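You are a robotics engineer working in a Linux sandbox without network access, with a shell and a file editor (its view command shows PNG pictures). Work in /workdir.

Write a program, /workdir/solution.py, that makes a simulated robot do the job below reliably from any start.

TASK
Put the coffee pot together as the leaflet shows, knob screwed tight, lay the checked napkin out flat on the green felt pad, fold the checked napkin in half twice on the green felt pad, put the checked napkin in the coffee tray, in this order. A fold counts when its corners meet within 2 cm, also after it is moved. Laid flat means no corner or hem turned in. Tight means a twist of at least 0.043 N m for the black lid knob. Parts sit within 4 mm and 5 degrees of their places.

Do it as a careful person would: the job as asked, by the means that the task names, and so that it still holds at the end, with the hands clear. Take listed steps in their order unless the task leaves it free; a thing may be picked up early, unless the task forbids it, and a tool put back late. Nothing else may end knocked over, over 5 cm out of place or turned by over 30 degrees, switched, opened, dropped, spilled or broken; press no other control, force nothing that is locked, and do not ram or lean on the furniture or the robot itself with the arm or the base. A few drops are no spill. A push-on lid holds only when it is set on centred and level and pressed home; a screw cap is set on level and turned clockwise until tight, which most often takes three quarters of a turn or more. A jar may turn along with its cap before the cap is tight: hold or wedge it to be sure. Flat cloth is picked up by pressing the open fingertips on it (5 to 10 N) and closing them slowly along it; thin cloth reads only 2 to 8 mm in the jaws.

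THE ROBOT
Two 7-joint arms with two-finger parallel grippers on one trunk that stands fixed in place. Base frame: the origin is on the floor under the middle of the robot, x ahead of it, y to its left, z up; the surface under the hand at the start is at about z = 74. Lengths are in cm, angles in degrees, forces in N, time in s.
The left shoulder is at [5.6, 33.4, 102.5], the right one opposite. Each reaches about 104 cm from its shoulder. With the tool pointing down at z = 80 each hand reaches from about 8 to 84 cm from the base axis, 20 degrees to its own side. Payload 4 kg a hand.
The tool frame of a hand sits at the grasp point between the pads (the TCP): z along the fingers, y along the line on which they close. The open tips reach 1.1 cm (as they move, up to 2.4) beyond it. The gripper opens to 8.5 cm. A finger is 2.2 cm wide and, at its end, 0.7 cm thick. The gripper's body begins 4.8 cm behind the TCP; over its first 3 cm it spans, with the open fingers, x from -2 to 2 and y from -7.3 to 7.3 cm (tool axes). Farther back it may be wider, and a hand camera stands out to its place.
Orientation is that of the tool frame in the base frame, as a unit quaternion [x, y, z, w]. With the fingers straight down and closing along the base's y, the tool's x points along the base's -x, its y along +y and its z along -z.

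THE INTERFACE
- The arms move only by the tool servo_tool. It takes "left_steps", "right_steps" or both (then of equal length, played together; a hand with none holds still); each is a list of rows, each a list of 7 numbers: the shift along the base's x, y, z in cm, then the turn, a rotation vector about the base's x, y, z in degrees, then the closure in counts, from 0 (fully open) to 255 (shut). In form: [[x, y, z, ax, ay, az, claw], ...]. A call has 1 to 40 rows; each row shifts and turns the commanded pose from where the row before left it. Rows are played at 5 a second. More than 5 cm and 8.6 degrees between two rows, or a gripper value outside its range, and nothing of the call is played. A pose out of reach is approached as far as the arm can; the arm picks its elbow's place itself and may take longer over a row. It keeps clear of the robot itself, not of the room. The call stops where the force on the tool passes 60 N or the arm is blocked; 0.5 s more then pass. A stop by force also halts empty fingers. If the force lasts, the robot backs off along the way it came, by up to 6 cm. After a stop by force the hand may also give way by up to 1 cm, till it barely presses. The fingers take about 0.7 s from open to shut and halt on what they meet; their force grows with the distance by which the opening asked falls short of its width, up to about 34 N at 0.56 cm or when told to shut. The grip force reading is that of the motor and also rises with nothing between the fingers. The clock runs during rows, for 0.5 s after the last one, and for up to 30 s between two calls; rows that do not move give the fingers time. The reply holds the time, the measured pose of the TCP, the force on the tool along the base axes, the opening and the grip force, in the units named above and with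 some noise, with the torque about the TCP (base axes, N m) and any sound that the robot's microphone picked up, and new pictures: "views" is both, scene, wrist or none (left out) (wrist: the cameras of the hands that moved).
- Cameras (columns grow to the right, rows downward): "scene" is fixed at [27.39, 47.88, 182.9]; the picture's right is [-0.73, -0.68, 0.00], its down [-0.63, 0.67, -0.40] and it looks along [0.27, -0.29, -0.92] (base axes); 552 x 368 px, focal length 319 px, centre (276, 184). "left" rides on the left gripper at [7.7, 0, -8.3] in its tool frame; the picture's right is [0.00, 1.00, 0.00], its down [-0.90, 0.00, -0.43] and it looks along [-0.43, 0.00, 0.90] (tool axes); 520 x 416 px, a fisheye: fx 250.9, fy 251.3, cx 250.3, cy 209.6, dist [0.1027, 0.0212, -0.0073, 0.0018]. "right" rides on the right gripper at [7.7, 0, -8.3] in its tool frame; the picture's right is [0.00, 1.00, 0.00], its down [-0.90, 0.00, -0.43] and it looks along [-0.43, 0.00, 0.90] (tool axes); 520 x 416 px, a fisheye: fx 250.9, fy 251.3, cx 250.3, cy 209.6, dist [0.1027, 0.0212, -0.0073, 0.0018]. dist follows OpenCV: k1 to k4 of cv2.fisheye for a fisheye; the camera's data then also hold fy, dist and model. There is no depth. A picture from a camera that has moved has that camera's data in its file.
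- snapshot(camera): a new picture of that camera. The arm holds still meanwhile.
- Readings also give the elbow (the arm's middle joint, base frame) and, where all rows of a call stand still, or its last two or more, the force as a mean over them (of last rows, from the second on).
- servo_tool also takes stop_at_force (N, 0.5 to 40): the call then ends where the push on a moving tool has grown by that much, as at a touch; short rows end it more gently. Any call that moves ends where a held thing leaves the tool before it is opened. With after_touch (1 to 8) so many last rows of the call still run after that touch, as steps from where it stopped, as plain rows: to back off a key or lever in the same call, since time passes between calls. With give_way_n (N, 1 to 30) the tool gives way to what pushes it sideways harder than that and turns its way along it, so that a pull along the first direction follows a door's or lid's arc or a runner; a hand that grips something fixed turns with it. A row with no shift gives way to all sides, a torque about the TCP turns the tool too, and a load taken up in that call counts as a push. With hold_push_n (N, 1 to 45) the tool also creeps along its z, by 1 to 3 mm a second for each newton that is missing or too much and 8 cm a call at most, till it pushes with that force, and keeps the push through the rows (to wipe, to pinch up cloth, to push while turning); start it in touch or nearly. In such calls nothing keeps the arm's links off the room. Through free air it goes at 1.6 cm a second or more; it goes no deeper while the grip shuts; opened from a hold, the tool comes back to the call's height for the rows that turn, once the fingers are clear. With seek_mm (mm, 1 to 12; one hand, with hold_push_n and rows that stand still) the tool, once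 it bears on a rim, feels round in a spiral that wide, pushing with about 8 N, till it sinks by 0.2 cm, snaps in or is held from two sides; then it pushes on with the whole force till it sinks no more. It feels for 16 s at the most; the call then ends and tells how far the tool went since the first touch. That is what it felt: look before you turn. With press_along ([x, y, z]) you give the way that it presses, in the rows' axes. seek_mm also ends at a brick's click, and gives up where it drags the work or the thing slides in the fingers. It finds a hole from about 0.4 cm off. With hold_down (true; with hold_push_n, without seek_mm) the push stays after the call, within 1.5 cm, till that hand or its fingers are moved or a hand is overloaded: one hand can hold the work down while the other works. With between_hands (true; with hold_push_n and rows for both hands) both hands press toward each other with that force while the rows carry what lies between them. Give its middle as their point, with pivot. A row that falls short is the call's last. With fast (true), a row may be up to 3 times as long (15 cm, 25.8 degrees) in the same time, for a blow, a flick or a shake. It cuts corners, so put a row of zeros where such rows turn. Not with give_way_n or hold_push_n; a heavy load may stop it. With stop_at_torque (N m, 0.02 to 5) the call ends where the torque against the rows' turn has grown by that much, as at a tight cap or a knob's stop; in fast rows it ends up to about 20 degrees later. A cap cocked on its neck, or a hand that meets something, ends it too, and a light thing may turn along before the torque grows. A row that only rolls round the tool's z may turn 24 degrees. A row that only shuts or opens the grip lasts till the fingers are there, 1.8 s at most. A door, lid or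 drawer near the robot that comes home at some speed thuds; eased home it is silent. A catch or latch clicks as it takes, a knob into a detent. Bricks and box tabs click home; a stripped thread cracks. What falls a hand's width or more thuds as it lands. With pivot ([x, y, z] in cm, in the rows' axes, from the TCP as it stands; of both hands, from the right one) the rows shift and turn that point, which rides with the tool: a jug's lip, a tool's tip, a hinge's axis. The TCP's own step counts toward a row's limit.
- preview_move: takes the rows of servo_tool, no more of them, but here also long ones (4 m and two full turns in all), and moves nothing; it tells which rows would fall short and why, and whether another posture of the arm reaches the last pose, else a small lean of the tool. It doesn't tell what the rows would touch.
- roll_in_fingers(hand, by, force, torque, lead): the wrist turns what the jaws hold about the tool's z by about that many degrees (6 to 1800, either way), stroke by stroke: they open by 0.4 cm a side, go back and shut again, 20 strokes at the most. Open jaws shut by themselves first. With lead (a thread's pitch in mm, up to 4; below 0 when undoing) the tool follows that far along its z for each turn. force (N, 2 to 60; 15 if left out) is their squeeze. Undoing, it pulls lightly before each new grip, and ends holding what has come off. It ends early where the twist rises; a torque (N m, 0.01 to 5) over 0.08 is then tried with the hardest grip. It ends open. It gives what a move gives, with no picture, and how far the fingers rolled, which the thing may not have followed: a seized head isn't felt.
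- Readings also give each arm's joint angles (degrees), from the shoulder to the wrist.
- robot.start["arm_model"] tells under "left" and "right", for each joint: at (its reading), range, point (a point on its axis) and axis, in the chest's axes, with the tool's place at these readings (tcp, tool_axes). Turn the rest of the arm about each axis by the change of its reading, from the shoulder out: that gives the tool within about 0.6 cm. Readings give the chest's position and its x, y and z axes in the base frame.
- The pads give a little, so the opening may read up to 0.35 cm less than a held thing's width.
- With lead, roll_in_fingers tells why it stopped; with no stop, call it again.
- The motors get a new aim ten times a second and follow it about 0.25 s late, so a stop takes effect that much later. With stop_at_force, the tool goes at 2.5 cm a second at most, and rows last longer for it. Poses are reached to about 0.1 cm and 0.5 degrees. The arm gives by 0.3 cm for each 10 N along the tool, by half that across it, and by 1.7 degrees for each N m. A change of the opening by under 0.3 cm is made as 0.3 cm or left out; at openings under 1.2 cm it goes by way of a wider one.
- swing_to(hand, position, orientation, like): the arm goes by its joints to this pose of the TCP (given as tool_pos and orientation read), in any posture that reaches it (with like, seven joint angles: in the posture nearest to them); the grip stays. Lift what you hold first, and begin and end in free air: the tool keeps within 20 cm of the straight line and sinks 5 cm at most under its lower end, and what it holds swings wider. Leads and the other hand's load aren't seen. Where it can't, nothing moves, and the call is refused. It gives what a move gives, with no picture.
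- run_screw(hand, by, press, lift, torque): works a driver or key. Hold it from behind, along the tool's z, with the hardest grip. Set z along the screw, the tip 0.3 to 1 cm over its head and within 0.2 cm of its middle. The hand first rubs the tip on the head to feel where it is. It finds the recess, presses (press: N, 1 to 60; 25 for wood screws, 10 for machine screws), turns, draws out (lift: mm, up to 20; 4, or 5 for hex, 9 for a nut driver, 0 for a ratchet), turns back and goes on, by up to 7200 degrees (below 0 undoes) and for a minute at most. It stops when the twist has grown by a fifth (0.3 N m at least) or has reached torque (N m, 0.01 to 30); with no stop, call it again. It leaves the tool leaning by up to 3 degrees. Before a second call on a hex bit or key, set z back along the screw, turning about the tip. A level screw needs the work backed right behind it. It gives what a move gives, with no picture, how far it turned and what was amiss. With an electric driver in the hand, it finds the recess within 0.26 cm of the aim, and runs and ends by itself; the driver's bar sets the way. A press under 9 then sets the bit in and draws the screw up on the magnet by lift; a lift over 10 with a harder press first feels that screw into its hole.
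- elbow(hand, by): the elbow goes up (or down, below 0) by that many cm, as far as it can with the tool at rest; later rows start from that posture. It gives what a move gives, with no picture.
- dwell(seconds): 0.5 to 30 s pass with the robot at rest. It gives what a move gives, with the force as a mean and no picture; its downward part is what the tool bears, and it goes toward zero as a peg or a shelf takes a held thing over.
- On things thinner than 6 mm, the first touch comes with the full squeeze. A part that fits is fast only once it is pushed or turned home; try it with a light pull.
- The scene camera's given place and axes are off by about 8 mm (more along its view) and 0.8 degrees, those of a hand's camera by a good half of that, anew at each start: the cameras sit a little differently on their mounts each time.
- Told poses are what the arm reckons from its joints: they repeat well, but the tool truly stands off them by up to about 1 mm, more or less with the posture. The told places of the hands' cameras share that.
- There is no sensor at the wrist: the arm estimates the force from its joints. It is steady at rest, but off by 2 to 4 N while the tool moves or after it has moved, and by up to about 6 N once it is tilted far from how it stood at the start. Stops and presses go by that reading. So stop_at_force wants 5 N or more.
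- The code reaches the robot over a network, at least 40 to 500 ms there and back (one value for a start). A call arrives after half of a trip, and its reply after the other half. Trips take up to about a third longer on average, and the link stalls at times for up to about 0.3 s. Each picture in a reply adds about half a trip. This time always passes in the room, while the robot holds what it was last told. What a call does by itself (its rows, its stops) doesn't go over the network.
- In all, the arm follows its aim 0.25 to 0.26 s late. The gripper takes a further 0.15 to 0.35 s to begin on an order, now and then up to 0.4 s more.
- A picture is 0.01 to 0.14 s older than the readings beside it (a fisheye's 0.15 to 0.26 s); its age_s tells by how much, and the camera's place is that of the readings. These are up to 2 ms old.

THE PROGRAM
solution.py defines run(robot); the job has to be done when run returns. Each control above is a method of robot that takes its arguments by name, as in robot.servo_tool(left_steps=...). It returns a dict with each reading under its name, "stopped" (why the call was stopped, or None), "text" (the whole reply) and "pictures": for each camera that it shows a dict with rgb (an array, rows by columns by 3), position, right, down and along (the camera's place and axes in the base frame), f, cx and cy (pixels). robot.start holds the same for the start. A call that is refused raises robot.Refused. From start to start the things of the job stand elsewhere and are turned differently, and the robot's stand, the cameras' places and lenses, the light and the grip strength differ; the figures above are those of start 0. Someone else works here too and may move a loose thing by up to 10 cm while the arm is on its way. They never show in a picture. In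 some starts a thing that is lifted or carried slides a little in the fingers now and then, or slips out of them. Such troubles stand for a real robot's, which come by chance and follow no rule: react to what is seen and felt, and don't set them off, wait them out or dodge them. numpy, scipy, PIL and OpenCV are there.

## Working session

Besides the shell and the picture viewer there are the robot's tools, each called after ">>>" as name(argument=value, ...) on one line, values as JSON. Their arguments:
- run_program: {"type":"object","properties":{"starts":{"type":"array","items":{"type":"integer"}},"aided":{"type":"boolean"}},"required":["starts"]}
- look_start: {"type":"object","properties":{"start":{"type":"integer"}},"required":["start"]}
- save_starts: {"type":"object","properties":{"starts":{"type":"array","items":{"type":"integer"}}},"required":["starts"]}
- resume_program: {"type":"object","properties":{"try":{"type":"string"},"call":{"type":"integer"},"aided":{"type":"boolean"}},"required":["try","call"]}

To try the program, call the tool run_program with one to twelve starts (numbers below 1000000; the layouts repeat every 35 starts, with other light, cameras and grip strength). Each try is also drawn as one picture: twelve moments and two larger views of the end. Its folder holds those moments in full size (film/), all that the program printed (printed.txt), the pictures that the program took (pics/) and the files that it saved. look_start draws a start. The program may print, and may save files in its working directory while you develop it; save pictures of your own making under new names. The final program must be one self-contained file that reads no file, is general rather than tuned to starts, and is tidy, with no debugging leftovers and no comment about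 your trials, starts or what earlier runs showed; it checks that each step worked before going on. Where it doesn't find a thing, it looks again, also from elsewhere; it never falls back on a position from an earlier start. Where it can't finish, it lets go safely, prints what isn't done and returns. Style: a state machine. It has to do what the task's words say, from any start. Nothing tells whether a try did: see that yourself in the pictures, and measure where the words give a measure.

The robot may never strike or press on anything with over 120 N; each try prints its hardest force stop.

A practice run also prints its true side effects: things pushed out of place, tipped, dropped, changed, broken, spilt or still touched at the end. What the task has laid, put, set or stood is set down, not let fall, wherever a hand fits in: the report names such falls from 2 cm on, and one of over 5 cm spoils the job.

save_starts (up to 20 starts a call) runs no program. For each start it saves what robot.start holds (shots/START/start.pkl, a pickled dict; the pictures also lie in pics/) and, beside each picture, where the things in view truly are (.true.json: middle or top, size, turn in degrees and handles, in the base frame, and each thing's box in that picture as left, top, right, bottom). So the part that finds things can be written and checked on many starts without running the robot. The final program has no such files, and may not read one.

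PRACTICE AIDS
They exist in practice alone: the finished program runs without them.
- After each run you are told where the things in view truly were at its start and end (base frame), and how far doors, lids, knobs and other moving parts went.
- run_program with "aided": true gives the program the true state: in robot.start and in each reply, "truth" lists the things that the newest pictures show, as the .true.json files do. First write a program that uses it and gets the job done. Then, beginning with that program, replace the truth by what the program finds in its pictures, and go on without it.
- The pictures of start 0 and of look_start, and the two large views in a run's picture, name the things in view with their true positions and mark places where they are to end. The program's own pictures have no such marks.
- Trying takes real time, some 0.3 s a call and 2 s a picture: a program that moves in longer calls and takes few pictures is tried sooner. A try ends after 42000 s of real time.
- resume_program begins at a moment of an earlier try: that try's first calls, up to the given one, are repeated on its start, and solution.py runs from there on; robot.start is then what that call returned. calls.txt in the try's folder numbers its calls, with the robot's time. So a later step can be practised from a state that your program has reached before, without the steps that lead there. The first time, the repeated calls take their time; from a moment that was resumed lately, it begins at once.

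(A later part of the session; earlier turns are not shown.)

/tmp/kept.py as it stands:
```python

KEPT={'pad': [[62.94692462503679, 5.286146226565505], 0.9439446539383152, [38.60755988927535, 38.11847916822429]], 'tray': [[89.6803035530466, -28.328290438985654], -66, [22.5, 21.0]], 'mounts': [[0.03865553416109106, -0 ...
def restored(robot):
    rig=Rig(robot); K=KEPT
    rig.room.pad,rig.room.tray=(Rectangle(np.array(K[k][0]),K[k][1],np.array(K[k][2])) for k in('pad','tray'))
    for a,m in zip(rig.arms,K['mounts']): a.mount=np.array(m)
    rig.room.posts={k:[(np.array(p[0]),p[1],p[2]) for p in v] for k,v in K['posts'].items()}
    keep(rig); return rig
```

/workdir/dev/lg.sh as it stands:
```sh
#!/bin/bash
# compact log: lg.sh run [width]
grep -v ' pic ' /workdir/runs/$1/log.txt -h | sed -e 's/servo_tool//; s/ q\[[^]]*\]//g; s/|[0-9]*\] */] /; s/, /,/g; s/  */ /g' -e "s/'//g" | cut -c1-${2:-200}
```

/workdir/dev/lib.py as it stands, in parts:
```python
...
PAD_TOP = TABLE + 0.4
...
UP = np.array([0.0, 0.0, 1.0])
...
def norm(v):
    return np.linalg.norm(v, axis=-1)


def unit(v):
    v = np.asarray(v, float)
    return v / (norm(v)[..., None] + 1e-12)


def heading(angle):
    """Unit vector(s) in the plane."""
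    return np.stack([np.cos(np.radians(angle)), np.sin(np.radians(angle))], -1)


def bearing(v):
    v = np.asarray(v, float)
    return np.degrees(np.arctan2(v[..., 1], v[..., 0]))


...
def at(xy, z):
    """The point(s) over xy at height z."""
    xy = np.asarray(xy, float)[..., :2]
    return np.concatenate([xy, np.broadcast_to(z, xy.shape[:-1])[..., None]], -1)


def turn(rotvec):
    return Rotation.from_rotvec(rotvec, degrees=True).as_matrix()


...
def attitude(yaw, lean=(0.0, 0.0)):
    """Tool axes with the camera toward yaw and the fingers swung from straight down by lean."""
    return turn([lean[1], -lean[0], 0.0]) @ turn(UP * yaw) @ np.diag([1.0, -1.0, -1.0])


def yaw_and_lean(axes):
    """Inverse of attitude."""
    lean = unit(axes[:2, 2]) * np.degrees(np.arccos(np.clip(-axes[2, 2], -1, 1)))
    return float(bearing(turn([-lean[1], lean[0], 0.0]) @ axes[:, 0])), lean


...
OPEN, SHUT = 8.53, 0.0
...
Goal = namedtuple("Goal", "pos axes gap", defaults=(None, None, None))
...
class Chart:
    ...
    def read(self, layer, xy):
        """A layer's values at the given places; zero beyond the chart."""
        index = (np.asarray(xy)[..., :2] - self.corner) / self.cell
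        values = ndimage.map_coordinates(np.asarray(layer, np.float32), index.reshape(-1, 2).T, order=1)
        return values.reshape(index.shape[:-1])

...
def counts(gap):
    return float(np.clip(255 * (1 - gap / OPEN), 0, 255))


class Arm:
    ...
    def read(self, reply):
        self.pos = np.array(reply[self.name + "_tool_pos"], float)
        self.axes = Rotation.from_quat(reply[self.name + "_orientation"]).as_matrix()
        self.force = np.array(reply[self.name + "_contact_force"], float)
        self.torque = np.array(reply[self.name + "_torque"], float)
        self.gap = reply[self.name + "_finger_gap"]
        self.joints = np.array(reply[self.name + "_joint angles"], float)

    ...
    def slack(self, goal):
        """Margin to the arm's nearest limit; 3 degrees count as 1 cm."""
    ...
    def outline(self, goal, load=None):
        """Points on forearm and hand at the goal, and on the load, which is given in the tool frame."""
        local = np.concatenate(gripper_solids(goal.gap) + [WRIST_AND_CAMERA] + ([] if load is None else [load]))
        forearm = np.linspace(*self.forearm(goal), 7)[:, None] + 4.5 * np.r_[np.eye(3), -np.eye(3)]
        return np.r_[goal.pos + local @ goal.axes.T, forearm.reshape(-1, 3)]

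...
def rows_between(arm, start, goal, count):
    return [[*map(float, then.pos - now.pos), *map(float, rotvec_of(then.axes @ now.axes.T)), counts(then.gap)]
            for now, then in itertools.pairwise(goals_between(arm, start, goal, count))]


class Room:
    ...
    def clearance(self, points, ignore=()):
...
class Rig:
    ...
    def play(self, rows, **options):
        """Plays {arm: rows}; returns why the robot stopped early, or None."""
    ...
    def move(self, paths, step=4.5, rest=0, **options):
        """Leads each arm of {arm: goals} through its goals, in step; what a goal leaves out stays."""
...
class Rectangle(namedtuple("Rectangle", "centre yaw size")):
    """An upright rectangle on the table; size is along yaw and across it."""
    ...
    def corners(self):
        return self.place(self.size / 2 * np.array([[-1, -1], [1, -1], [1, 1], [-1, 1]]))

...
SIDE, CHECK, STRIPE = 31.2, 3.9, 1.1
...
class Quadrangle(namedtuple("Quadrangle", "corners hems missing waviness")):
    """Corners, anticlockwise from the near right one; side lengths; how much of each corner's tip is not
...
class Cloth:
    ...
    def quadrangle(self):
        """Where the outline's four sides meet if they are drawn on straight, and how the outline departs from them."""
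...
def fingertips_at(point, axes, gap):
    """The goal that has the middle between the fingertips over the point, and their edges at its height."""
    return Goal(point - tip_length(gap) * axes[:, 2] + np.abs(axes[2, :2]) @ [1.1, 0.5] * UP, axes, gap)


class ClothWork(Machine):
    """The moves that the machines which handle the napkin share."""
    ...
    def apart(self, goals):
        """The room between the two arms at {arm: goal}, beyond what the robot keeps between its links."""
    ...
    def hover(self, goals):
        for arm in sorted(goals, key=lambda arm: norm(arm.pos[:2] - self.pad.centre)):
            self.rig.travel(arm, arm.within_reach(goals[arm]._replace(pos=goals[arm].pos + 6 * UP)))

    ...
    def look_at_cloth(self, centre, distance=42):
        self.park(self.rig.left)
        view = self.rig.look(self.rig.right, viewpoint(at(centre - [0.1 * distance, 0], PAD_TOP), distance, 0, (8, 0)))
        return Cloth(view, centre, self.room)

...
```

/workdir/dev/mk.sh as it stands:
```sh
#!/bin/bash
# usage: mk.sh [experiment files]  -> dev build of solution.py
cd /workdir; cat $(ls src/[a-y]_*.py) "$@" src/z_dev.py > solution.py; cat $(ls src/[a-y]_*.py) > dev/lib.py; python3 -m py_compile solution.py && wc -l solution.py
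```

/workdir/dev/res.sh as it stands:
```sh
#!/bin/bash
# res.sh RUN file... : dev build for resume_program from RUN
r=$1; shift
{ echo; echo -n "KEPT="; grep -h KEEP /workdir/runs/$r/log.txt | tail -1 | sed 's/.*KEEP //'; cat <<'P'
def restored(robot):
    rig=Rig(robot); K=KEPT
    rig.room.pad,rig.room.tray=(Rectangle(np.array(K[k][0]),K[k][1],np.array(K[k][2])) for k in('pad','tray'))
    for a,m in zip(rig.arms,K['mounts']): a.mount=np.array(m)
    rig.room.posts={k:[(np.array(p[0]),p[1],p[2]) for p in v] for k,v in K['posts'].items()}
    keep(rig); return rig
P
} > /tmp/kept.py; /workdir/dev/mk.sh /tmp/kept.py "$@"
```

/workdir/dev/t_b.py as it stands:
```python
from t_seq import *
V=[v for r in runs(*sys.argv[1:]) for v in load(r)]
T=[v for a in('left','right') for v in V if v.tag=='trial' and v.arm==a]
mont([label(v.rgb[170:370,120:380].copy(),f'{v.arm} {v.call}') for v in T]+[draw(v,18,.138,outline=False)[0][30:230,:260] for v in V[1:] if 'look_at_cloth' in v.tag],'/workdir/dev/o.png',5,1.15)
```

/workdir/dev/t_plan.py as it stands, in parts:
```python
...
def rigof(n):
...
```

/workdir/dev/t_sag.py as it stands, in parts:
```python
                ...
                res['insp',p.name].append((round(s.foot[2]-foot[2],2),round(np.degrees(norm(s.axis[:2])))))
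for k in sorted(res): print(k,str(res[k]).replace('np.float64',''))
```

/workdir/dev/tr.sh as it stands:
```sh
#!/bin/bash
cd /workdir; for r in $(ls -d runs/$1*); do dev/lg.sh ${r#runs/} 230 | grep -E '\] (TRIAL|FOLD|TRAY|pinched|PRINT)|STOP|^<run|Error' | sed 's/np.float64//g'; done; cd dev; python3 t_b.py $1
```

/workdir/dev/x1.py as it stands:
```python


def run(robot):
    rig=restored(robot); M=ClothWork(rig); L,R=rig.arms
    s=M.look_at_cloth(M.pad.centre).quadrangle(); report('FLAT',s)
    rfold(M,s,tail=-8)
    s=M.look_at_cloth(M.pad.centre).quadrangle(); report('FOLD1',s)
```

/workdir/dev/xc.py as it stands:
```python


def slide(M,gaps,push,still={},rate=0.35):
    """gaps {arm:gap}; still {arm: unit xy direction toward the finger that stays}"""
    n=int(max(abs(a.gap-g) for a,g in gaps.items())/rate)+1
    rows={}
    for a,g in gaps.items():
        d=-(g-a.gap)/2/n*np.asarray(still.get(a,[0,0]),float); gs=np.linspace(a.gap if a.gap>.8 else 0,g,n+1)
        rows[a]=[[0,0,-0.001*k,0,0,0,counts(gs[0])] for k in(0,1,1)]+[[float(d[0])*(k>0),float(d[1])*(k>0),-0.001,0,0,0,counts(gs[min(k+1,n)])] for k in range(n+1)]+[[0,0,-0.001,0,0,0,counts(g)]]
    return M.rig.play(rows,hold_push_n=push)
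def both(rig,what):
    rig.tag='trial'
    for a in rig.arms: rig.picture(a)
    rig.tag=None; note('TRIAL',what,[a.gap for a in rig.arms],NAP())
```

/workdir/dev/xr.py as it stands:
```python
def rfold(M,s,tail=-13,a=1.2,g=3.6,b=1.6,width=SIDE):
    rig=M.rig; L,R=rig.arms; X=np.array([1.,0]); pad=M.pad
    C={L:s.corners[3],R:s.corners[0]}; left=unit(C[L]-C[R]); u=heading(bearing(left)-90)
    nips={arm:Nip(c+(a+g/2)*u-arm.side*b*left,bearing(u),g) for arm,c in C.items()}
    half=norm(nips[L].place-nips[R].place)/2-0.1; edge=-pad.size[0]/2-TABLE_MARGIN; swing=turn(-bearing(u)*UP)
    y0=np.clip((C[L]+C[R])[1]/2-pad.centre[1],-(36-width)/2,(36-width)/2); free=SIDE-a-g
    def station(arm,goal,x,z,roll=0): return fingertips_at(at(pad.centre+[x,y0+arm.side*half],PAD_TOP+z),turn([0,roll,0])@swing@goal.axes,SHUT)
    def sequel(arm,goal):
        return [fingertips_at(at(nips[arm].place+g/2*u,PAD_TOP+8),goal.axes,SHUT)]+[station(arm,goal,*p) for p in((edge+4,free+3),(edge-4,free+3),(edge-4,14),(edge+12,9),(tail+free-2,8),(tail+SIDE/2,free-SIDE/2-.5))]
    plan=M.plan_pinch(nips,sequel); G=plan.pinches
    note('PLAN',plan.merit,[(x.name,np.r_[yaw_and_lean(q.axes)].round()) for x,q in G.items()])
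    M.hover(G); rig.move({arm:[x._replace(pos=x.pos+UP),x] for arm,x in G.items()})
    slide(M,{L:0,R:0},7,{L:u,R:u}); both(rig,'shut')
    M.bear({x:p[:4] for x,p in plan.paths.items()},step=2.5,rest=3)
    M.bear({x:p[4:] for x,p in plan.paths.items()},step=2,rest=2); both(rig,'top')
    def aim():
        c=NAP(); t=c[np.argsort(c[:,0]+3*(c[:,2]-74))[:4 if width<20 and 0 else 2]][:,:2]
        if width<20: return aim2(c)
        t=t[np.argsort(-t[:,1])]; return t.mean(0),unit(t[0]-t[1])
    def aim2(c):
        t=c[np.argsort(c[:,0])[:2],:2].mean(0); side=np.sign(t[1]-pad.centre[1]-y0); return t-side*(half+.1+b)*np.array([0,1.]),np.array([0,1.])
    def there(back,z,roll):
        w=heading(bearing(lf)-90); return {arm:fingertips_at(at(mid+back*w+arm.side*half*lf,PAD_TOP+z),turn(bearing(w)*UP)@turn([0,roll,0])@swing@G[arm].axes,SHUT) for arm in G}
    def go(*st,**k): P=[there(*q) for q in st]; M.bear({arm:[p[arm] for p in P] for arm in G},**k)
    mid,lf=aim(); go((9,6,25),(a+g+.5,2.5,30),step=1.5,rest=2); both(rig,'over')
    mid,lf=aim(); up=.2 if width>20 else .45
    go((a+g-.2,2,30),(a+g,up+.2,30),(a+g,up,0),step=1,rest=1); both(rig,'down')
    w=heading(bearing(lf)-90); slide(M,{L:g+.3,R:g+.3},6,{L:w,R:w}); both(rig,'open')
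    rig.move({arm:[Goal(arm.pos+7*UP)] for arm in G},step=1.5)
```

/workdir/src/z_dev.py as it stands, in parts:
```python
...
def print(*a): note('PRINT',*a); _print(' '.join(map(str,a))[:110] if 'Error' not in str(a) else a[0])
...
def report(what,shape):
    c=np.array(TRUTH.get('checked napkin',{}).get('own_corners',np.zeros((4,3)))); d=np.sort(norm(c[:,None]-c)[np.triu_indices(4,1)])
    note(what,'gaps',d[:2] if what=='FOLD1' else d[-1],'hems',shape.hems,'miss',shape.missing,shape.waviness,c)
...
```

```bash
cd /workdir; dev/lg.sh 052_start5 250 | grep -E 'FLAT|PLAN'; dev/tr.sh 052; tail -n1 runs/052*/log.txt
```

```text
[234] FLAT gaps 43.84 hems [30.87 31.22 30.58 31.18] miss [0.51 0.06 0.43 0.09] 0.54 [[ 47.4 19.4 74.5] [ 47.2 -11.6 75.1] [ 78.1 -11.2 75.4] [ 78.3 19.3 75.5]]
AttributeError: NoneType object has no attribute pinches
[234] PRINT Traceback (most recent call last):
AttributeError: NoneType object has no attribute pinches
[234|802] endTraceback (most recent call last):
  File "/workdir/dev/t_b.py", line 4, in <module>
    mont([label(v.rgb[170:370,120:380].copy(),f'{v.arm} {v.call}') for v in T]+[draw(v,18,.138,outline=False)[0][30:230,:260] for v in V[1:] if 'look_at_cloth' in v.tag],'/workdir/dev/o.png',5,1.15)
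    ~~~~^^^^^^^^^^^^^^^^^^^^^^^^^^^^^^^^^^^^^^^^^^^^^^^^^^^^^^^^^^^^^^^^^^^^^^^^^^^^^^^^^^^^^^^^^^^^^^^^^^^^^^^^^^^^^^^^^^^^^^^^^^^^^^^^^^^^^^^^^^^^^^^^^^^^^^^^^^^^^^^^^^^^^^^^^^^^^^^^^^^^^^^^^^^^^^
  File "/workdir/dev/mont.py", line 7, in mont
    w=max(i.width for i in ims);h=max(i.height for i in ims)
ValueError: max() iterable argument is empty
```

```bash
cd /workdir/dev; cat > t_p4.py <<'E'
from t_plan import *
for n in (5,7,11,3,2):
    rig=rigof(n); M=ClothWork(rig); p=rig.room.pad.centre; edge=-21.8; print(n,p)
    for half in (14,6.2):
      for tilt in (0,12):
        for st in ((-10.8,0,0),(edge+4,29,0),(edge-4,29,0),(edge-4,14,0),(edge+12,9,0),(16,8,0),(7,10,0),(-3,1,30),(-8,1,30)):
            G={a:fingertips_at(at(p+[st[0],a.side*half],PAD_TOP+st[1]),turn([0,st[2],0])@attitude(90*a.side,tilt*heading(-90*a.side)),SHUT) for a in rig.arms}
            e=[(a.slack(g),rig.room.clearance(a.outline(g))-1) for a,g in G.items()]; ap=M.apart(G)
            if min(np.min(e),ap)<0.2 and (half>10 or tilt): print('  ',half,tilt,st,np.array(e).ravel(),round(ap,1))
E
python3 t_p4.py
```

```text
5 [63.   5.3]
   14 0 (16, 8, 0) [-2.43  3.4  -5.06  7.77] 13.0
   14 0 (7, 10, 0) [ 5.82 -2.3   2.88  9.  ] 13.0
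   14 0 (-3, 1, 30) [ 1.01 -5.33 -2.24  6.09] 13.0
   14 0 (-8, 1, 30) [ 5.91 -3.1   2.97  8.98] 13.0
   14 12 (-10.8, 0, 0) [7.55 0.1  7.78 9.  ] 19.8
   14 12 (16, 8, 0) [-1.4   2.08 -3.1   7.62] 19.8
   14 12 (7, 10, 0) [ 6.99 -3.35  5.07  9.  ] 19.8
   14 12 (-3, 1, 30) [ 2.38 -5.15  0.58  5.7 ] 19.8
   14 12 (-8, 1, 30) [ 7.35 -4.58  5.42  8.71] 19.8
   6.2 12 (16, 8, 0) [-2.51  4.2  -5.25  7.62] 4.2
   6.2 12 (7, 10, 0) [5.74 0.05 2.67 9.  ] 4.2
   6.2 12 (-3, 1, 30) [ 1.21 -1.24 -1.68  9.  ] 4.2
   6.2 12 (-8, 1, 30) [ 6.09 -0.34  3.01  9.  ] 4.2
7 [58.  15.3]
   14 0 (16, 8, 0) [ 3.65 -2.47 -4.3   6.02] 13.0
   14 0 (7, 10, 0) [11.98 -1.52  3.08  6.53] 13.0
   14 0 (-3, 1, 30) [ 7.23 -2.78 -1.61  4.51] 13.0
   14 0 (-8, 1, 30) [10.49 -0.89  3.29  4.88] 13.0
   14 12 (16, 8, 0) [ 3.77 -2.25 -1.39  5.87] 19.8
   14 12 (7, 10, 0) [12.12 -3.35  6.32  6.55] 19.8
   14 12 (-3, 1, 30) [ 7.63 -4.81  2.19  2.82] 19.8
   14 12 (-8, 1, 30) [10.6  -1.84  6.77  3.61] 19.8
   6.2 12 (16, 8, 0) [ 3.69  0.52 -4.61  7.62] 4.2
   6.2 12 (-3, 1, 30) [ 7.56  0.23 -1.17  3.68] 4.2
11 [58.  -4.7]
   14 0 (16, 8, 0) [-0.19 -3.23  2.29  7.15] 13.0
   14 0 (7, 10, 0) [ 7.65 -1.23 10.44  9.  ] 13.0
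   14 0 (-3, 1, 30) [ 3.19 -0.95  5.8   7.11] 13.0
   14 12 (16, 8, 0) [ 1.84 -5.11  3.46  6.83] 19.8
   14 12 (7, 10, 0) [ 9.94 -1.99 11.77  9.  ] 19.8
   14 12 (-3, 1, 30) [ 5.59 -2.77  7.3   7.52] 19.8
   14 12 (-8, 1, 30) [10.42 -0.13 11.01  8.99] 19.8
   6.2 12 (16, 8, 0) [-0.39  1.24  2.2   7.62] 4.2
3 [58.   0.3]
   14 0 (7, 10, 0) [ 9.28 -1.38  9.11  7.9 ] 13.0
   14 0 (-3, 1, 30) [ 4.72 -4.41  4.56  6.84] 13.0
   14 0 (-8, 1, 30) [ 9.25 -2.26  9.16  9.  ] 13.0
   14 12 (7, 10, 0) [11.08 -3.35 10.97  7.87] 19.8
   14 12 (-3, 1, 30) [ 6.65 -4.53  6.55  6.2 ] 19.8
   14 12 (-8, 1, 30) [10.93 -3.3  10.91  8.87] 19.8
   6.2 12 (-3, 1, 30) [ 4.84 -0.37  4.67  8.44] 4.2
2 [63.  10.3]
   14 0 (16, 8, 0) [-1.67 -2.56 -6.73  6.18] 13.0
   14 0 (7, 10, 0) [ 6.67 -1.23  1.02  9.  ] 13.0
   14 0 (-3, 1, 30) [ 1.81 -1.86 -3.48  4.51] 13.0
   14 0 (-8, 1, 30) [ 6.77 -0.56  1.11  5.68] 13.0
   14 12 (16, 8, 0) [-1.09 -2.88 -4.37  5.92] 19.8
   14 12 (7, 10, 0) [ 7.33 -3.35  3.66  9.  ] 19.8
   14 12 (-3, 1, 30) [ 2.7  -4.9  -0.75  2.68] 19.8
   14 12 (-8, 1, 30) [ 7.69 -1.84  4.    4.61] 19.8
   6.2 12 (16, 8, 0) [-1.69  1.19 -6.97  7.62] 4.2
   6.2 12 (-3, 1, 30) [ 2.07  1.11 -3.47  7.76] 4.2
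```

```bash
cd /workdir; python3 - <<'E'
p='dev/xr.py'; s=open(p).read()
s=s.replace("(tail+free-2,8),(tail+SIDE/2,free-SIDE/2-.5))]","(tail+free-2,8,-15),(tail+SIDE/2,free-SIDE/2-.5),(tail+9,6,25),(tail+5,1,30))]")
s=s.replace("p[4:] for x,p","p[4:-2] for x,p")
open(p,'w').write(s)
E
sed -i 's/tail=-8/tail=-13/' dev/x1.py; dev/res.sh 050_start5 dev/xc.py dev/xr.py dev/x1.py; cd dev; cat > t_p5.py <<'E'
from t_plan import *
import builtins
class Done(Exception): pass
def note(*a): print(a); raise Done
exec(open('xr.py').read())
for n in range(12):
    rig=rigof(n); M=ClothWork(rig); p=rig.room.pad.centre; print(n,p,end=' ')
    for w in (31.2,15.6):
        try: rfold(M,Quadrangle(Rectangle(p+[0,-1],0,np.array([31.2,w])).corners,0,0,0),width=w)
        except Done: pass
        except AttributeError: print('FAIL')
E
python3 t_p5.py | sed 's/np.float64//g; s/array//g'
```

```text
1778 solution.py
0 [58.  15.3] ('PLAN', 8.0, [('left', ([-90.,   0.,   0.])), ('right', ([90.,  0.,  0.]))])
('PLAN', (5.214900215305713), [('left', ([90.,  0.,  0.])), ('right', ([-90.,  -0.,  24.]))])
1 [58.  15.3] ('PLAN', 8.0, [('left', ([-90.,   0.,   0.])), ('right', ([90.,  0.,  0.]))])
('PLAN', (5.272160289399016), [('left', ([ 90.,   0., -12.])), ('right', ([-90.,  -0.,  12.]))])
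2 [63.  10.3] ('PLAN', 7.0, [('left', ([-90.,   0.,   0.])), ('right', ([90.,  0., 12.]))])
('PLAN', (5.214900215305709), [('left', ([90.,  0.,  0.])), ('right', ([-90.,  -0.,  24.]))])
3 [58.   0.3] ('PLAN', 8.0, [('left', ([-90.,   0.,   0.])), ('right', ([90.,  0.,  0.]))])
('PLAN', (5.214900215305709), [('left', ([90.,  0.,  0.])), ('right', ([-90.,  -0.,  24.]))])
4 [58.   0.3] ('PLAN', 8.0, [('left', ([-90.,   0.,   0.])), ('right', ([90.,  0.,  0.]))])
('PLAN', (5.214900215305708), [('left', ([90.,  0.,  0.])), ('right', ([-90.,  -0.,  24.]))])
5 [63.   5.3] ('PLAN', (6.972123269402842), [('left', ([-90.,   0.,   0.])), ('right', ([90.,  0.,  0.]))])
('PLAN', (4.956777220138921), [('left', ([90.,  0.,  0.])), ('right', ([-90.,  -0.,  24.]))])
6 [58.   5.3] ('PLAN', 8.0, [('left', ([-90.,   0.,   0.])), ('right', ([90.,  0.,  0.]))])
('PLAN', (5.214900215305709), [('left', ([90.,  0.,  0.])), ('right', ([-90.,  -0.,  24.]))])
7 [58.  15.3] ('PLAN', 8.0, [('left', ([-90.,   0.,   0.])), ('right', ([90.,  0.,  0.]))])
('PLAN', (5.214900215305713), [('left', ([90.,  0.,  0.])), ('right', ([-90.,  -0.,  24.]))])
8 [58.  -4.7] ('PLAN', 8.0, [('left', ([-90.,   0.,   0.])), ('right', ([90.,  0.,  0.]))])
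('PLAN', (5.333333333333336), [('left', ([ 90.,   0., -12.])), ('right', ([-90.,  -0.,  12.]))])
9 [58.   5.3] ('PLAN', (7.439063963637663), [('left', ([-90.,   0.,   0.])), ('right', ([90.,  0.,  0.]))])
('PLAN', (5.214900215305708), [('left', ([90.,  0.,  0.])), ('right', ([-90.,  -0.,  24.]))])
10 [63.  10.3] ('PLAN', 7.0, [('left', ([-90.,   0.,   0.])), ('right', ([90.,  0., 12.]))])
('PLAN', (5.214900215305709), [('left', ([90.,  0.,  0.])), ('right', ([-90.,  -0.,  24.]))])
11 [58.  -4.7] ('PLAN', 8.0, [('left', ([-90.,   0.,   0.])), ('right', ([90.,  0.,  0.]))])
('PLAN', (5.333333333333336), [('left', ([ 90.,   0., -12.])), ('right', ([-90.,  -0.,  12.]))])
```

>>> resume_program(try="050_start5", call=78, aided=true)

```text
start 5: the program ran to its end; ended at 281 s after 25 calls; force stops 0; side effects: none; picture: runs/053_start5/film.png
truly, at the start (base frame, cm): blue enamel pot middle [67.5, 29.8, 80.0], turned 24.0 degrees; filter chamber middle [75.0, 46.5, 78.0], turned 94.0 degrees; coffee tamper middle [61.5, 45.4, 76.7], turned 124.0 degrees; water sieve middle [51.8, 60.1, 74.9], turned -166.0 degrees; enamel lid middle [47.2, 35.0, 75.5], turned -18.0 degrees; black lid knob middle [51.9, 47.5, 75.1], turned -37.0 degrees; checked napkin middle [56.9, -21.4, 75.5], its own corners [[49.5, -11.1, 74.5], [47.5, -18.6, 75.4], [66.1, -27.6, 74.1], [58.1, -14.6, 75.8]], 24% lying open; green felt pad top [63.0, 5.3, 74.4], turned -90.0 degrees; coffee tray top [89.7, -28.6, 74.5], turned -68.0 degrees
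truly, at the end (base frame, cm): blue enamel pot middle [67.5, 29.8, 80.0], turned 24.0 degrees; filter chamber middle [75.0, 46.5, 78.0], turned 94.0 degrees; coffee tamper middle [61.5, 45.4, 76.7], turned 124.0 degrees; water sieve middle [51.8, 60.1, 74.9], turned -166.0 degrees; enamel lid middle [47.2, 35.0, 75.5], turned -18.0 degrees; black lid knob middle [51.9, 47.5, 75.1], turned -37.0 degrees; checked napkin middle [58.9, 4.6, 74.6], its own corners [[52.0, 20.2, 74.6], [51.4, -10.6, 75.4], [50.9, -10.8, 74.5], [51.6, 20.2, 74.5]], 52% lying open; green felt pad top [63.0, 5.3, 74.4], turned -90.0 degrees; coffee tray top [89.7, -28.6, 74.5], turned -68.0 degrees
```

```bash
cd /workdir; r=$(ls runs | tail -1); echo $r; dev/lg.sh $r 250 | grep -E 'FLAT|PLAN'; dev/tr.sh ${r%%_*} 2>&1 | cut -c1-250; tail -n1 runs/$r/log.txt
```

```text
053_start5
[234] FLAT gaps 43.84 hems [30.82 31.24 30.61 31.14] miss [0.5 0.08 0.46 0.03] 0.43 [[ 47.4 19.4 74.5] [ 47.2 -11.6 75.1] [ 78.1 -11.2 75.4] [ 78.3 19.3 75.5]]
[234] PLAN 7.77 [(left,array([-90., 0., 0.])),(right,array([90., 0., 0.]))]
[249] TRIAL shut [0.2,0.28] [[ 51. 19.4 74.4] [ 50.9 -11.5 75.2] [ 78. -11.3 75.3] [ 78. 19.4 75.5]]
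[261] TRIAL top [0.2,0.24] [[ 65.8 19.3 83. ] [ 64.5 -11.4 83.4] [ 51.3 -10.8 74.5] [ 52.1 20.1 74.5]]
[264] TRIAL over [0.2,0.24] [[ 55.9 20.3 76.6] [ 54.9 -10.3 77. ] [ 51.4 -10.8 74.5] [ 52.1 20.1 74.5]]
[267] TRIAL down [0.2,0.24] [[ 55.4 20.5 74.5] [ 54.8 -10.5 75.3] [ 51.5 -10.9 74.5] [ 52.1 20.1 74.5]]
[271] TRIAL open [3.92,3.96] [[ 52.1 20.4 74.5] [ 51.6 -10.4 75.1] [ 51. -10.9 74.4] [ 51.7 20.2 74.4]]
[281] FOLD1 gaps [0.41 1.05] hems [15.18 31.4 15.29 31.3 ] miss [0.24 0.21 0.27 0.31] 0.27 [[ 52. 20.2 74.6] [ 51.4 -10.6 75.4] [ 50.9 -10.8 74.5] [ 51.6 20.2 74.5]]
[281|289] end
```

View /workdir/dev/o.png

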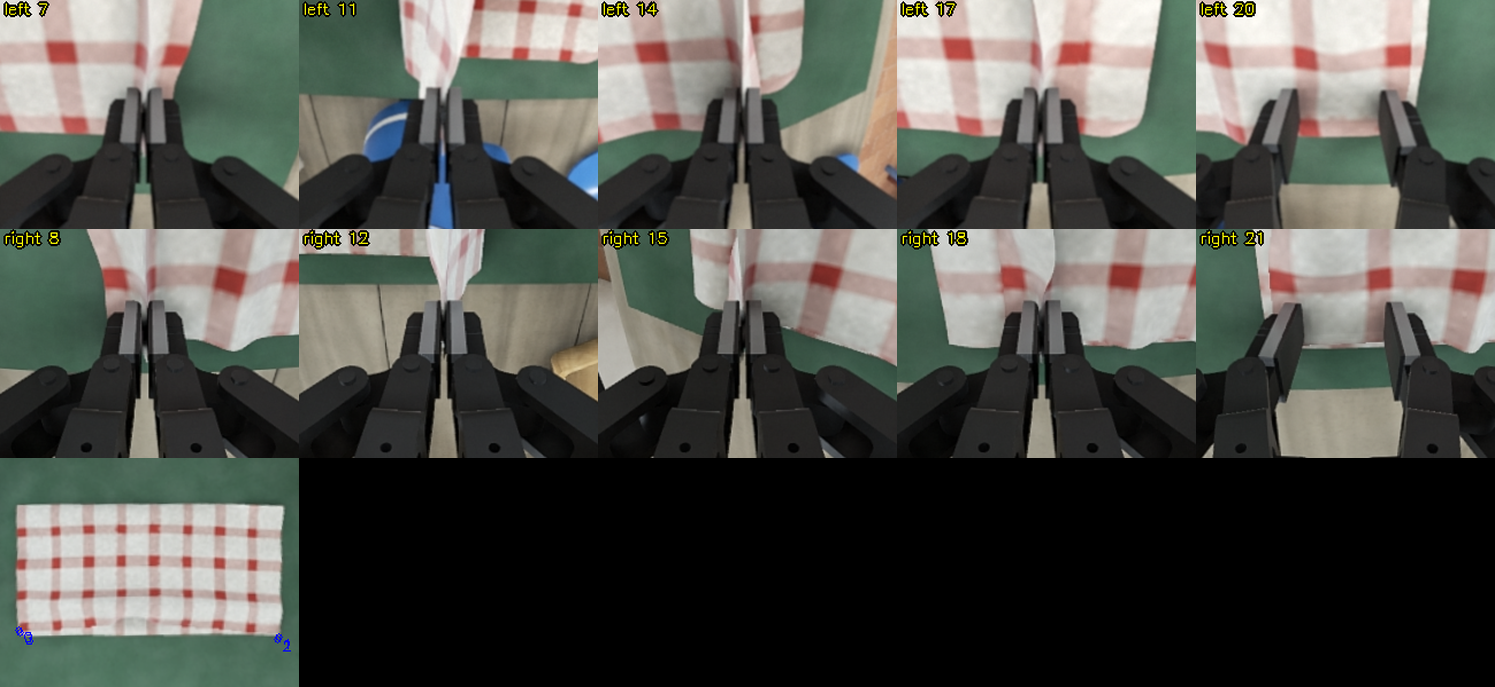

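```bash
cd /workdir; tail -n3 runs/053_start5/calls.txt; cat >> dev/xr.py <<'E'
def spin(M,s,to):
    rig=M.rig; R=rig.right
    poses=np.linspace([*s.centre,s.yaw],[*to,-90],6)
    path=[fingertips_at(at(p[:2],PAD_TOP+.3),attitude(p[2]+20*0),8.4) for p in poses]
    M.hover({R:path[0]}); rig.move({R:[Goal(path[0].pos+UP),path[0]]})
    rows=[[0,0,-.001,0,0,0,counts(8.4)]]*3+rows_between(R,path[0],path[-1],22)
    rig.play({R:rows},hold_push_n=4); rig.move({R:[Goal(R.pos+5*UP)]})
E
cat > dev/x1.py <<'E'


def run(robot):
    rig=restored(robot); M=ClothWork(rig); L,R=rig.arms
    s=M.look_at_cloth(M.pad.centre).quadrangle()
    spin(M,s,M.pad.centre+[0,-2])
    s=M.look_at_cloth(M.pad.centre).quadrangle(); report('FOLD1',s)
    rfold(M,s,tail=-13,a=1.5,width=15.6)
    s=M.look_at_cloth(M.pad.centre+[-4,-2],30).quadrangle(); report('FOLD2',s)
E
dev/res.sh 050_start5 dev/xc.py dev/xr.py dev/x1.py
cat > dev/last.sh <<'E'
#!/bin/bash
cd /workdir; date; r=$(ls runs | tail -1); echo $r; dev/lg.sh $r 250 | grep -E 'FLAT|PLAN'; dev/tr.sh ${r%%_*} 2>&1 | cut -c1-250; tail -n1 runs/$r/log.txt
E
chmod +x dev/last.sh
```

```text
101 277.0 s servo_tool
102 280.8 s servo_tool
103 280.9 s snapshot
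1787 solution.py
```

>>> resume_program(try="053_start5", call=103, aided=true)

```text
start 5: the program ran to its end; ended at 318 s after 15 calls; force stops 0; side effects: checked napkin is still touched; picture: runs/054_start5/film.png
truly, at the start (base frame, cm): blue enamel pot middle [67.5, 29.8, 80.0], turned 24.0 degrees; filter chamber middle [75.0, 46.5, 78.0], turned 94.0 degrees; coffee tamper middle [61.5, 45.4, 76.7], turned 124.0 degrees; water sieve middle [51.8, 60.1, 74.9], turned -166.0 degrees; enamel lid middle [47.2, 35.0, 75.5], turned -18.0 degrees; black lid knob middle [51.9, 47.5, 75.1], turned -37.0 degrees; checked napkin middle [56.9, -21.4, 75.5], its own corners [[49.5, -11.1, 74.5], [47.5, -18.6, 75.4], [66.1, -27.6, 74.1], [58.1, -14.6, 75.8]], 24% lying open; green felt pad top [63.0, 5.3, 74.4], turned -90.0 degrees; coffee tray top [89.7, -28.6, 74.5], turned -68.0 degrees
truly, at the end (base frame, cm): blue enamel pot middle [67.5, 29.8, 80.0], turned 24.0 degrees; filter chamber middle [75.0, 46.5, 78.0], turned 94.0 degrees; coffee tamper middle [61.5, 45.4, 76.7], turned 124.0 degrees; water sieve middle [51.8, 60.1, 74.9], turned -166.0 degrees; enamel lid middle [47.2, 35.0, 75.5], turned -18.0 degrees; black lid knob middle [51.9, 47.5, 75.1], turned -37.0 degrees; checked napkin middle [37.3, 6.5, 74.7], its own corners [[35.3, 11.6, 61.9], [35.9, 9.4, 88.2], [37.0, 9.7, 86.6], [32.5, 11.5, 62.3]], 11% lying open; green felt pad top [63.0, 5.3, 74.4], turned -90.0 degrees; coffee tray top [89.7, -28.6, 74.5], turned -68.0 degrees
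ry: _run(_Spy(robot))
         ~~~~^^^^^^^^^^^^^
  File "solution.py", line 1722, in run
    rfold(M,s,tail=-1
```

```bash
/workdir/dev/last.sh
```

```text
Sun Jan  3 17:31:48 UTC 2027
054_start5
[298] PLAN 5.01 [(left,array([ 96., 1.,-12.])),(right,array([-84., -1., 12.]))]
[298] FOLD1 gaps [0.42 1.07] hems [31.02 15.23 31.05 15.16] miss [0.27 0.34 0.43 0.2 ] 0.46 [[77.5 11.8 74.6] [47. 9.4 75.4] [46.5 9.7 74.5] [77.4 12.2 74.5]]
[312] TRIAL shut [0.24,0.0] [[77.4 11.9 74.6] [50.3 9.6 75.2] [50.3 9.9 74.5] [77.3 12.3 74.5]]
<run_path>.Trouble: the fingers do not hold the cloth
[318] PRINT ry: _run(_Spy(robot))
<run_path>.Trouble: the fingers do not hold the cloth
[318|307] end
```

View /workdir/dev/o.png

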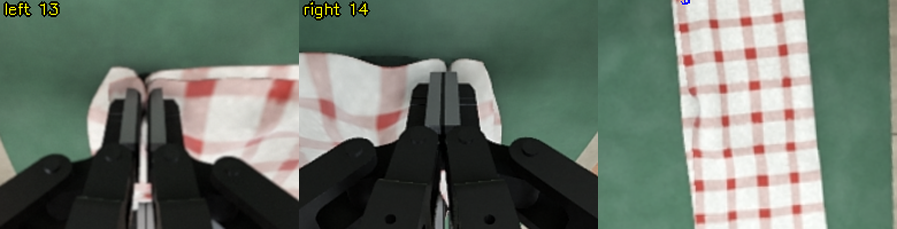

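```bash
cd /workdir; dev/lg.sh 054_start5 330 | grep '#' | tail -7
```

```text
[294] #6 |r [62.9,3.34,80.38] F[-1.1,0.7,-0.9] T-0.11 g8.24 
[298] #7 |r [56.73,5.2,106.94] F[0.0,0.4,-0.3] T-0.22 g8.52 
[302] #9 |r [51.57,-4.43,82.94] F[0.6,0.0,0.1] T0.17 g3.6 
[306] #10 |l [50.14,8.59,82.91] F[1.4,0.0,-0.3] T-0.21 g3.6 
[308] #11 |l [50.23,8.55,76.97] F[1.4,-0.5,2.5] T-0.14 g3.64 |r [51.6,-4.49,76.99] F[0.2,0.7,2.0] T0.0 g3.6 
[312] #12 {hold_push_n: 7} |l [51.81,8.57,77.04] F[-3.3,-2.3,6.4] T-0.18 g0.24 |r [53.3,-4.14,77.12] F[-4.6,0.7,7.4] T-0.31 g0.0 
[318] #15 |l [37.47,8.31,90.6] F[1.6,0.3,-1.0] T-0.19 g0.24 |r [37.37,-4.9,90.49] F[-1.2,0.6,0.2] T-0.11 g0.0 
```

```bash
cd /workdir; cat > dev/x1.py <<'E'


def run(robot):
    rig=restored(robot); M=ClothWork(rig); L,R=rig.arms
    s=M.look_at_cloth(M.pad.centre).quadrangle()
    spin(M,s,M.pad.centre+[0,-2])
    s=M.look_at_cloth(M.pad.centre).quadrangle(); report('FOLD1',s)
    C={L:s.corners[3],R:s.corners[0]}; left=unit(C[L]-C[R]); u=heading(bearing(left)-90)
    def goals(a,g,b,tilt,z=.15): return {arm:fingertips_at(at(c+(a+g/2)*u-arm.side*b*left,PAD_TOP+z),attitude(bearing(u)+90*arm.side,-tilt*arm.side*left),g) for arm,c in C.items()}
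    M.hover(goals(1.5,5,0,0))
    for b in (0.5,1.1,1.6,2.2,3):
        st=rig.move(({a:[x] for a,x in goals(1.5,5,b,0,5).items()}),rest=2); note('TRIAL near',b,st,norm(L.pos-R.pos),[np.r_[yaw_and_lean(a.axes)] for a in rig.arms])
    for a,g,b,tilt,push in((1.5,5.2,1.1,3,7),(1.5,5.2,1.4,12,7),(1.5,3.6,1.1,3,10),(1.5,4.4,1.1,3,12),(1.5,4.4,1.1,3,5)):
        G=goals(a,g,b,tilt)
        rig.move({arm:[x._replace(pos=x.pos+2*UP),x] for arm,x in G.items()})
        slide(M,{L:0,R:0},push,{L:u,R:u}); both(rig,'shut %s'%[a,g,b,tilt,push]); note('TRIAL   lean',[np.r_[yaw_and_lean(a.axes)[1]@u,a.pos[2]] for a in rig.arms])
        slide(M,{L:g+.3,R:g+.3},6,{L:u,R:u}); both(rig,'open')
        rig.move({arm:[Goal(arm.pos+2*UP)] for arm in G})
E
dev/res.sh 050_start5 dev/xc.py dev/xr.py dev/x1.py
```

```text
1796 solution.py
```

>>> resume_program(try="053_start5", call=103, aided=true)

```text
start 5: the program ran to its end; ended at 377 s after 55 calls; force stops 0; side effects: none; picture: runs/055_start5/film.png
truly, at the start (base frame, cm): blue enamel pot middle [67.5, 29.8, 80.0], turned 24.0 degrees; filter chamber middle [75.0, 46.5, 78.0], turned 94.0 degrees; coffee tamper middle [61.5, 45.4, 76.7], turned 124.0 degrees; water sieve middle [51.8, 60.1, 74.9], turned -166.0 degrees; enamel lid middle [47.2, 35.0, 75.5], turned -18.0 degrees; black lid knob middle [51.9, 47.5, 75.1], turned -37.0 degrees; checked napkin middle [56.9, -21.4, 75.5], its own corners [[49.5, -11.1, 74.5], [47.5, -18.6, 75.4], [66.1, -27.6, 74.1], [58.1, -14.6, 75.8]], 24% lying open; green felt pad top [63.0, 5.3, 74.4], turned -90.0 degrees; coffee tray top [89.7, -28.6, 74.5], turned -68.0 degrees
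truly, at the end (base frame, cm): blue enamel pot middle [67.5, 29.8, 80.0], turned 24.0 degrees; filter chamber middle [75.0, 46.5, 78.0], turned 94.0 degrees; coffee tamper middle [61.5, 45.4, 76.7], turned 124.0 degrees; water sieve middle [51.8, 60.1, 74.9], turned -166.0 degrees; enamel lid middle [47.2, 35.0, 75.5], turned -18.0 degrees; black lid knob middle [51.9, 47.5, 75.1], turned -37.0 degrees; checked napkin middle [62.8, 3.6, 74.6], its own corners [[77.2, 12.2, 74.6], [47.5, 9.5, 75.3], [46.4, 8.8, 74.5], [77.1, 12.6, 74.5]], 50% lying open; green felt pad top [63.0, 5.3, 74.4], turned -90.0 degrees; coffee tray top [89.7, -28.6, 74.5], turned -68.0 degrees; coffee tray middle [89.7, -28.6, 75.5], turned -68.0 degrees
```

```bash
/workdir/dev/last.sh
```

```text
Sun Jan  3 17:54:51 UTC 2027
055_start5
[298] FOLD1 gaps [0.42 1.12] hems [30.97 15.27 31.08 15.31] miss [0.25 0.31 0.41 0.32] 0.38 [[77.4 12. 74.6] [47.1 9.4 75.4] [46.5 9.7 74.5] [77.3 12.4 74.5]]
[307] TRIAL near 0.50 None 14.52 [array([ 9.66472845e+01,-7.61855339e-02,-8.55798403e-02]),array([-8.33527155e+01,-7.61855339e-02,-8.55798403e-02])]
[308] TRIAL near 1.10 None 13.28 [array([ 9.66472845e+01,-7.61855339e-02,-8.55798403e-02]),array([-8.33527155e+01,-7.61855339e-02,-8.55798403e-02])]
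[310] TRIAL near 1.60 None 12.32 [array([ 9.66472845e+01,-7.61855339e-02,-8.55798403e-02]),array([-8.33527155e+01,-7.61855339e-02,-8.55798403e-02])]
[311] TRIAL near 2.20 None 11.10 [array([96.64728454, 0.3141355 , 0.18055345]),array([-83.35271546, 0.22855599, 0.25673884])]
[315] TRIAL near 3 None 10.36 [array([96.9707615 , 0.29673116,-0.87461825]),array([-83.1909634 , -0.45725548, 0.86548657])]
[322] TRIAL shut [1.5,5.2,1.1,3,7] [1.16,0.28] [[77.1 12.2 74.6] [51. 9.9 75.1] [50.3 10.1 74.4] [77. 12.6 74.5]]
[322] TRIAL lean [array([-0.19418338,76.96 ]),array([ 0.54658379,76.98 ])]
[328] TRIAL open [5.56,5.52] [[77.1 12.2 74.6] [47.3 9.5 75.1] [46.9 9.5 74.4] [77. 12.6 74.5]]
[335] TRIAL shut [1.5,5.2,1.4,12,7] [1.2,1.12] [[77.2 12.2 74.6] [51.6 9.8 75. ] [50.8 9.9 74.4] [77. 12.6 74.5]]
[335] TRIAL lean [array([-0.2981659,77.09 ]),array([-0.12670381,77.08 ])]
[340] TRIAL open [5.44,5.4] [[77.2 12.2 74.6] [47.9 9.5 74.6] [47.7 9.3 74.4] [77. 12.6 74.5]]
[348] TRIAL shut [1.5,3.6,1.1,3,10] [0.0,0.44] [[77.2 12.2 74.6] [50.8 10.2 74.5] [47.5 9. 74.5] [77. 12.6 74.5]]
[348] TRIAL lean [array([ 0.14827409,76.95 ]),array([ 0.11997847,76.98 ])]
[352] TRIAL open [3.96,3.96] [[77.2 12.2 74.6] [47.6 9.6 74.4] [46.8 8.8 74.4] [77. 12.6 74.5]]
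[359] TRIAL shut [1.5,4.4,1.1,3,12] [0.48,0.24] [[77.2 12.2 74.6] [51.1 9.9 74.5] [50.1 9.4 74.5] [77. 12.6 74.5]]
[359] TRIAL lean [array([ 0.14094072,76.95 ]),array([ 0.16965446,76.97 ])]
[364] TRIAL open [4.76,4.72] [[77.2 12.2 74.6] [47.8 9.5 74.7] [47.3 8.1 74.4] [77. 12.6 74.5]]
[370] TRIAL shut [1.5,4.4,1.1,3,5] [0.48,0.32] [[77.2 12.2 74.6] [51. 9.8 74.9] [47.5 8.4 74.5] [77. 12.6 74.5]]
[370] TRIAL lean [array([-3.53084935e-02, 7.69800000e+01]),array([-0.15401107,76.97 ])]
[376] TRIAL open [4.72,4.72] [[77.2 12.2 74.6] [47.7 9.6 74.7] [46.8 8.5 74.4] [77. 12.6 74.5]]
[377|524] end
```

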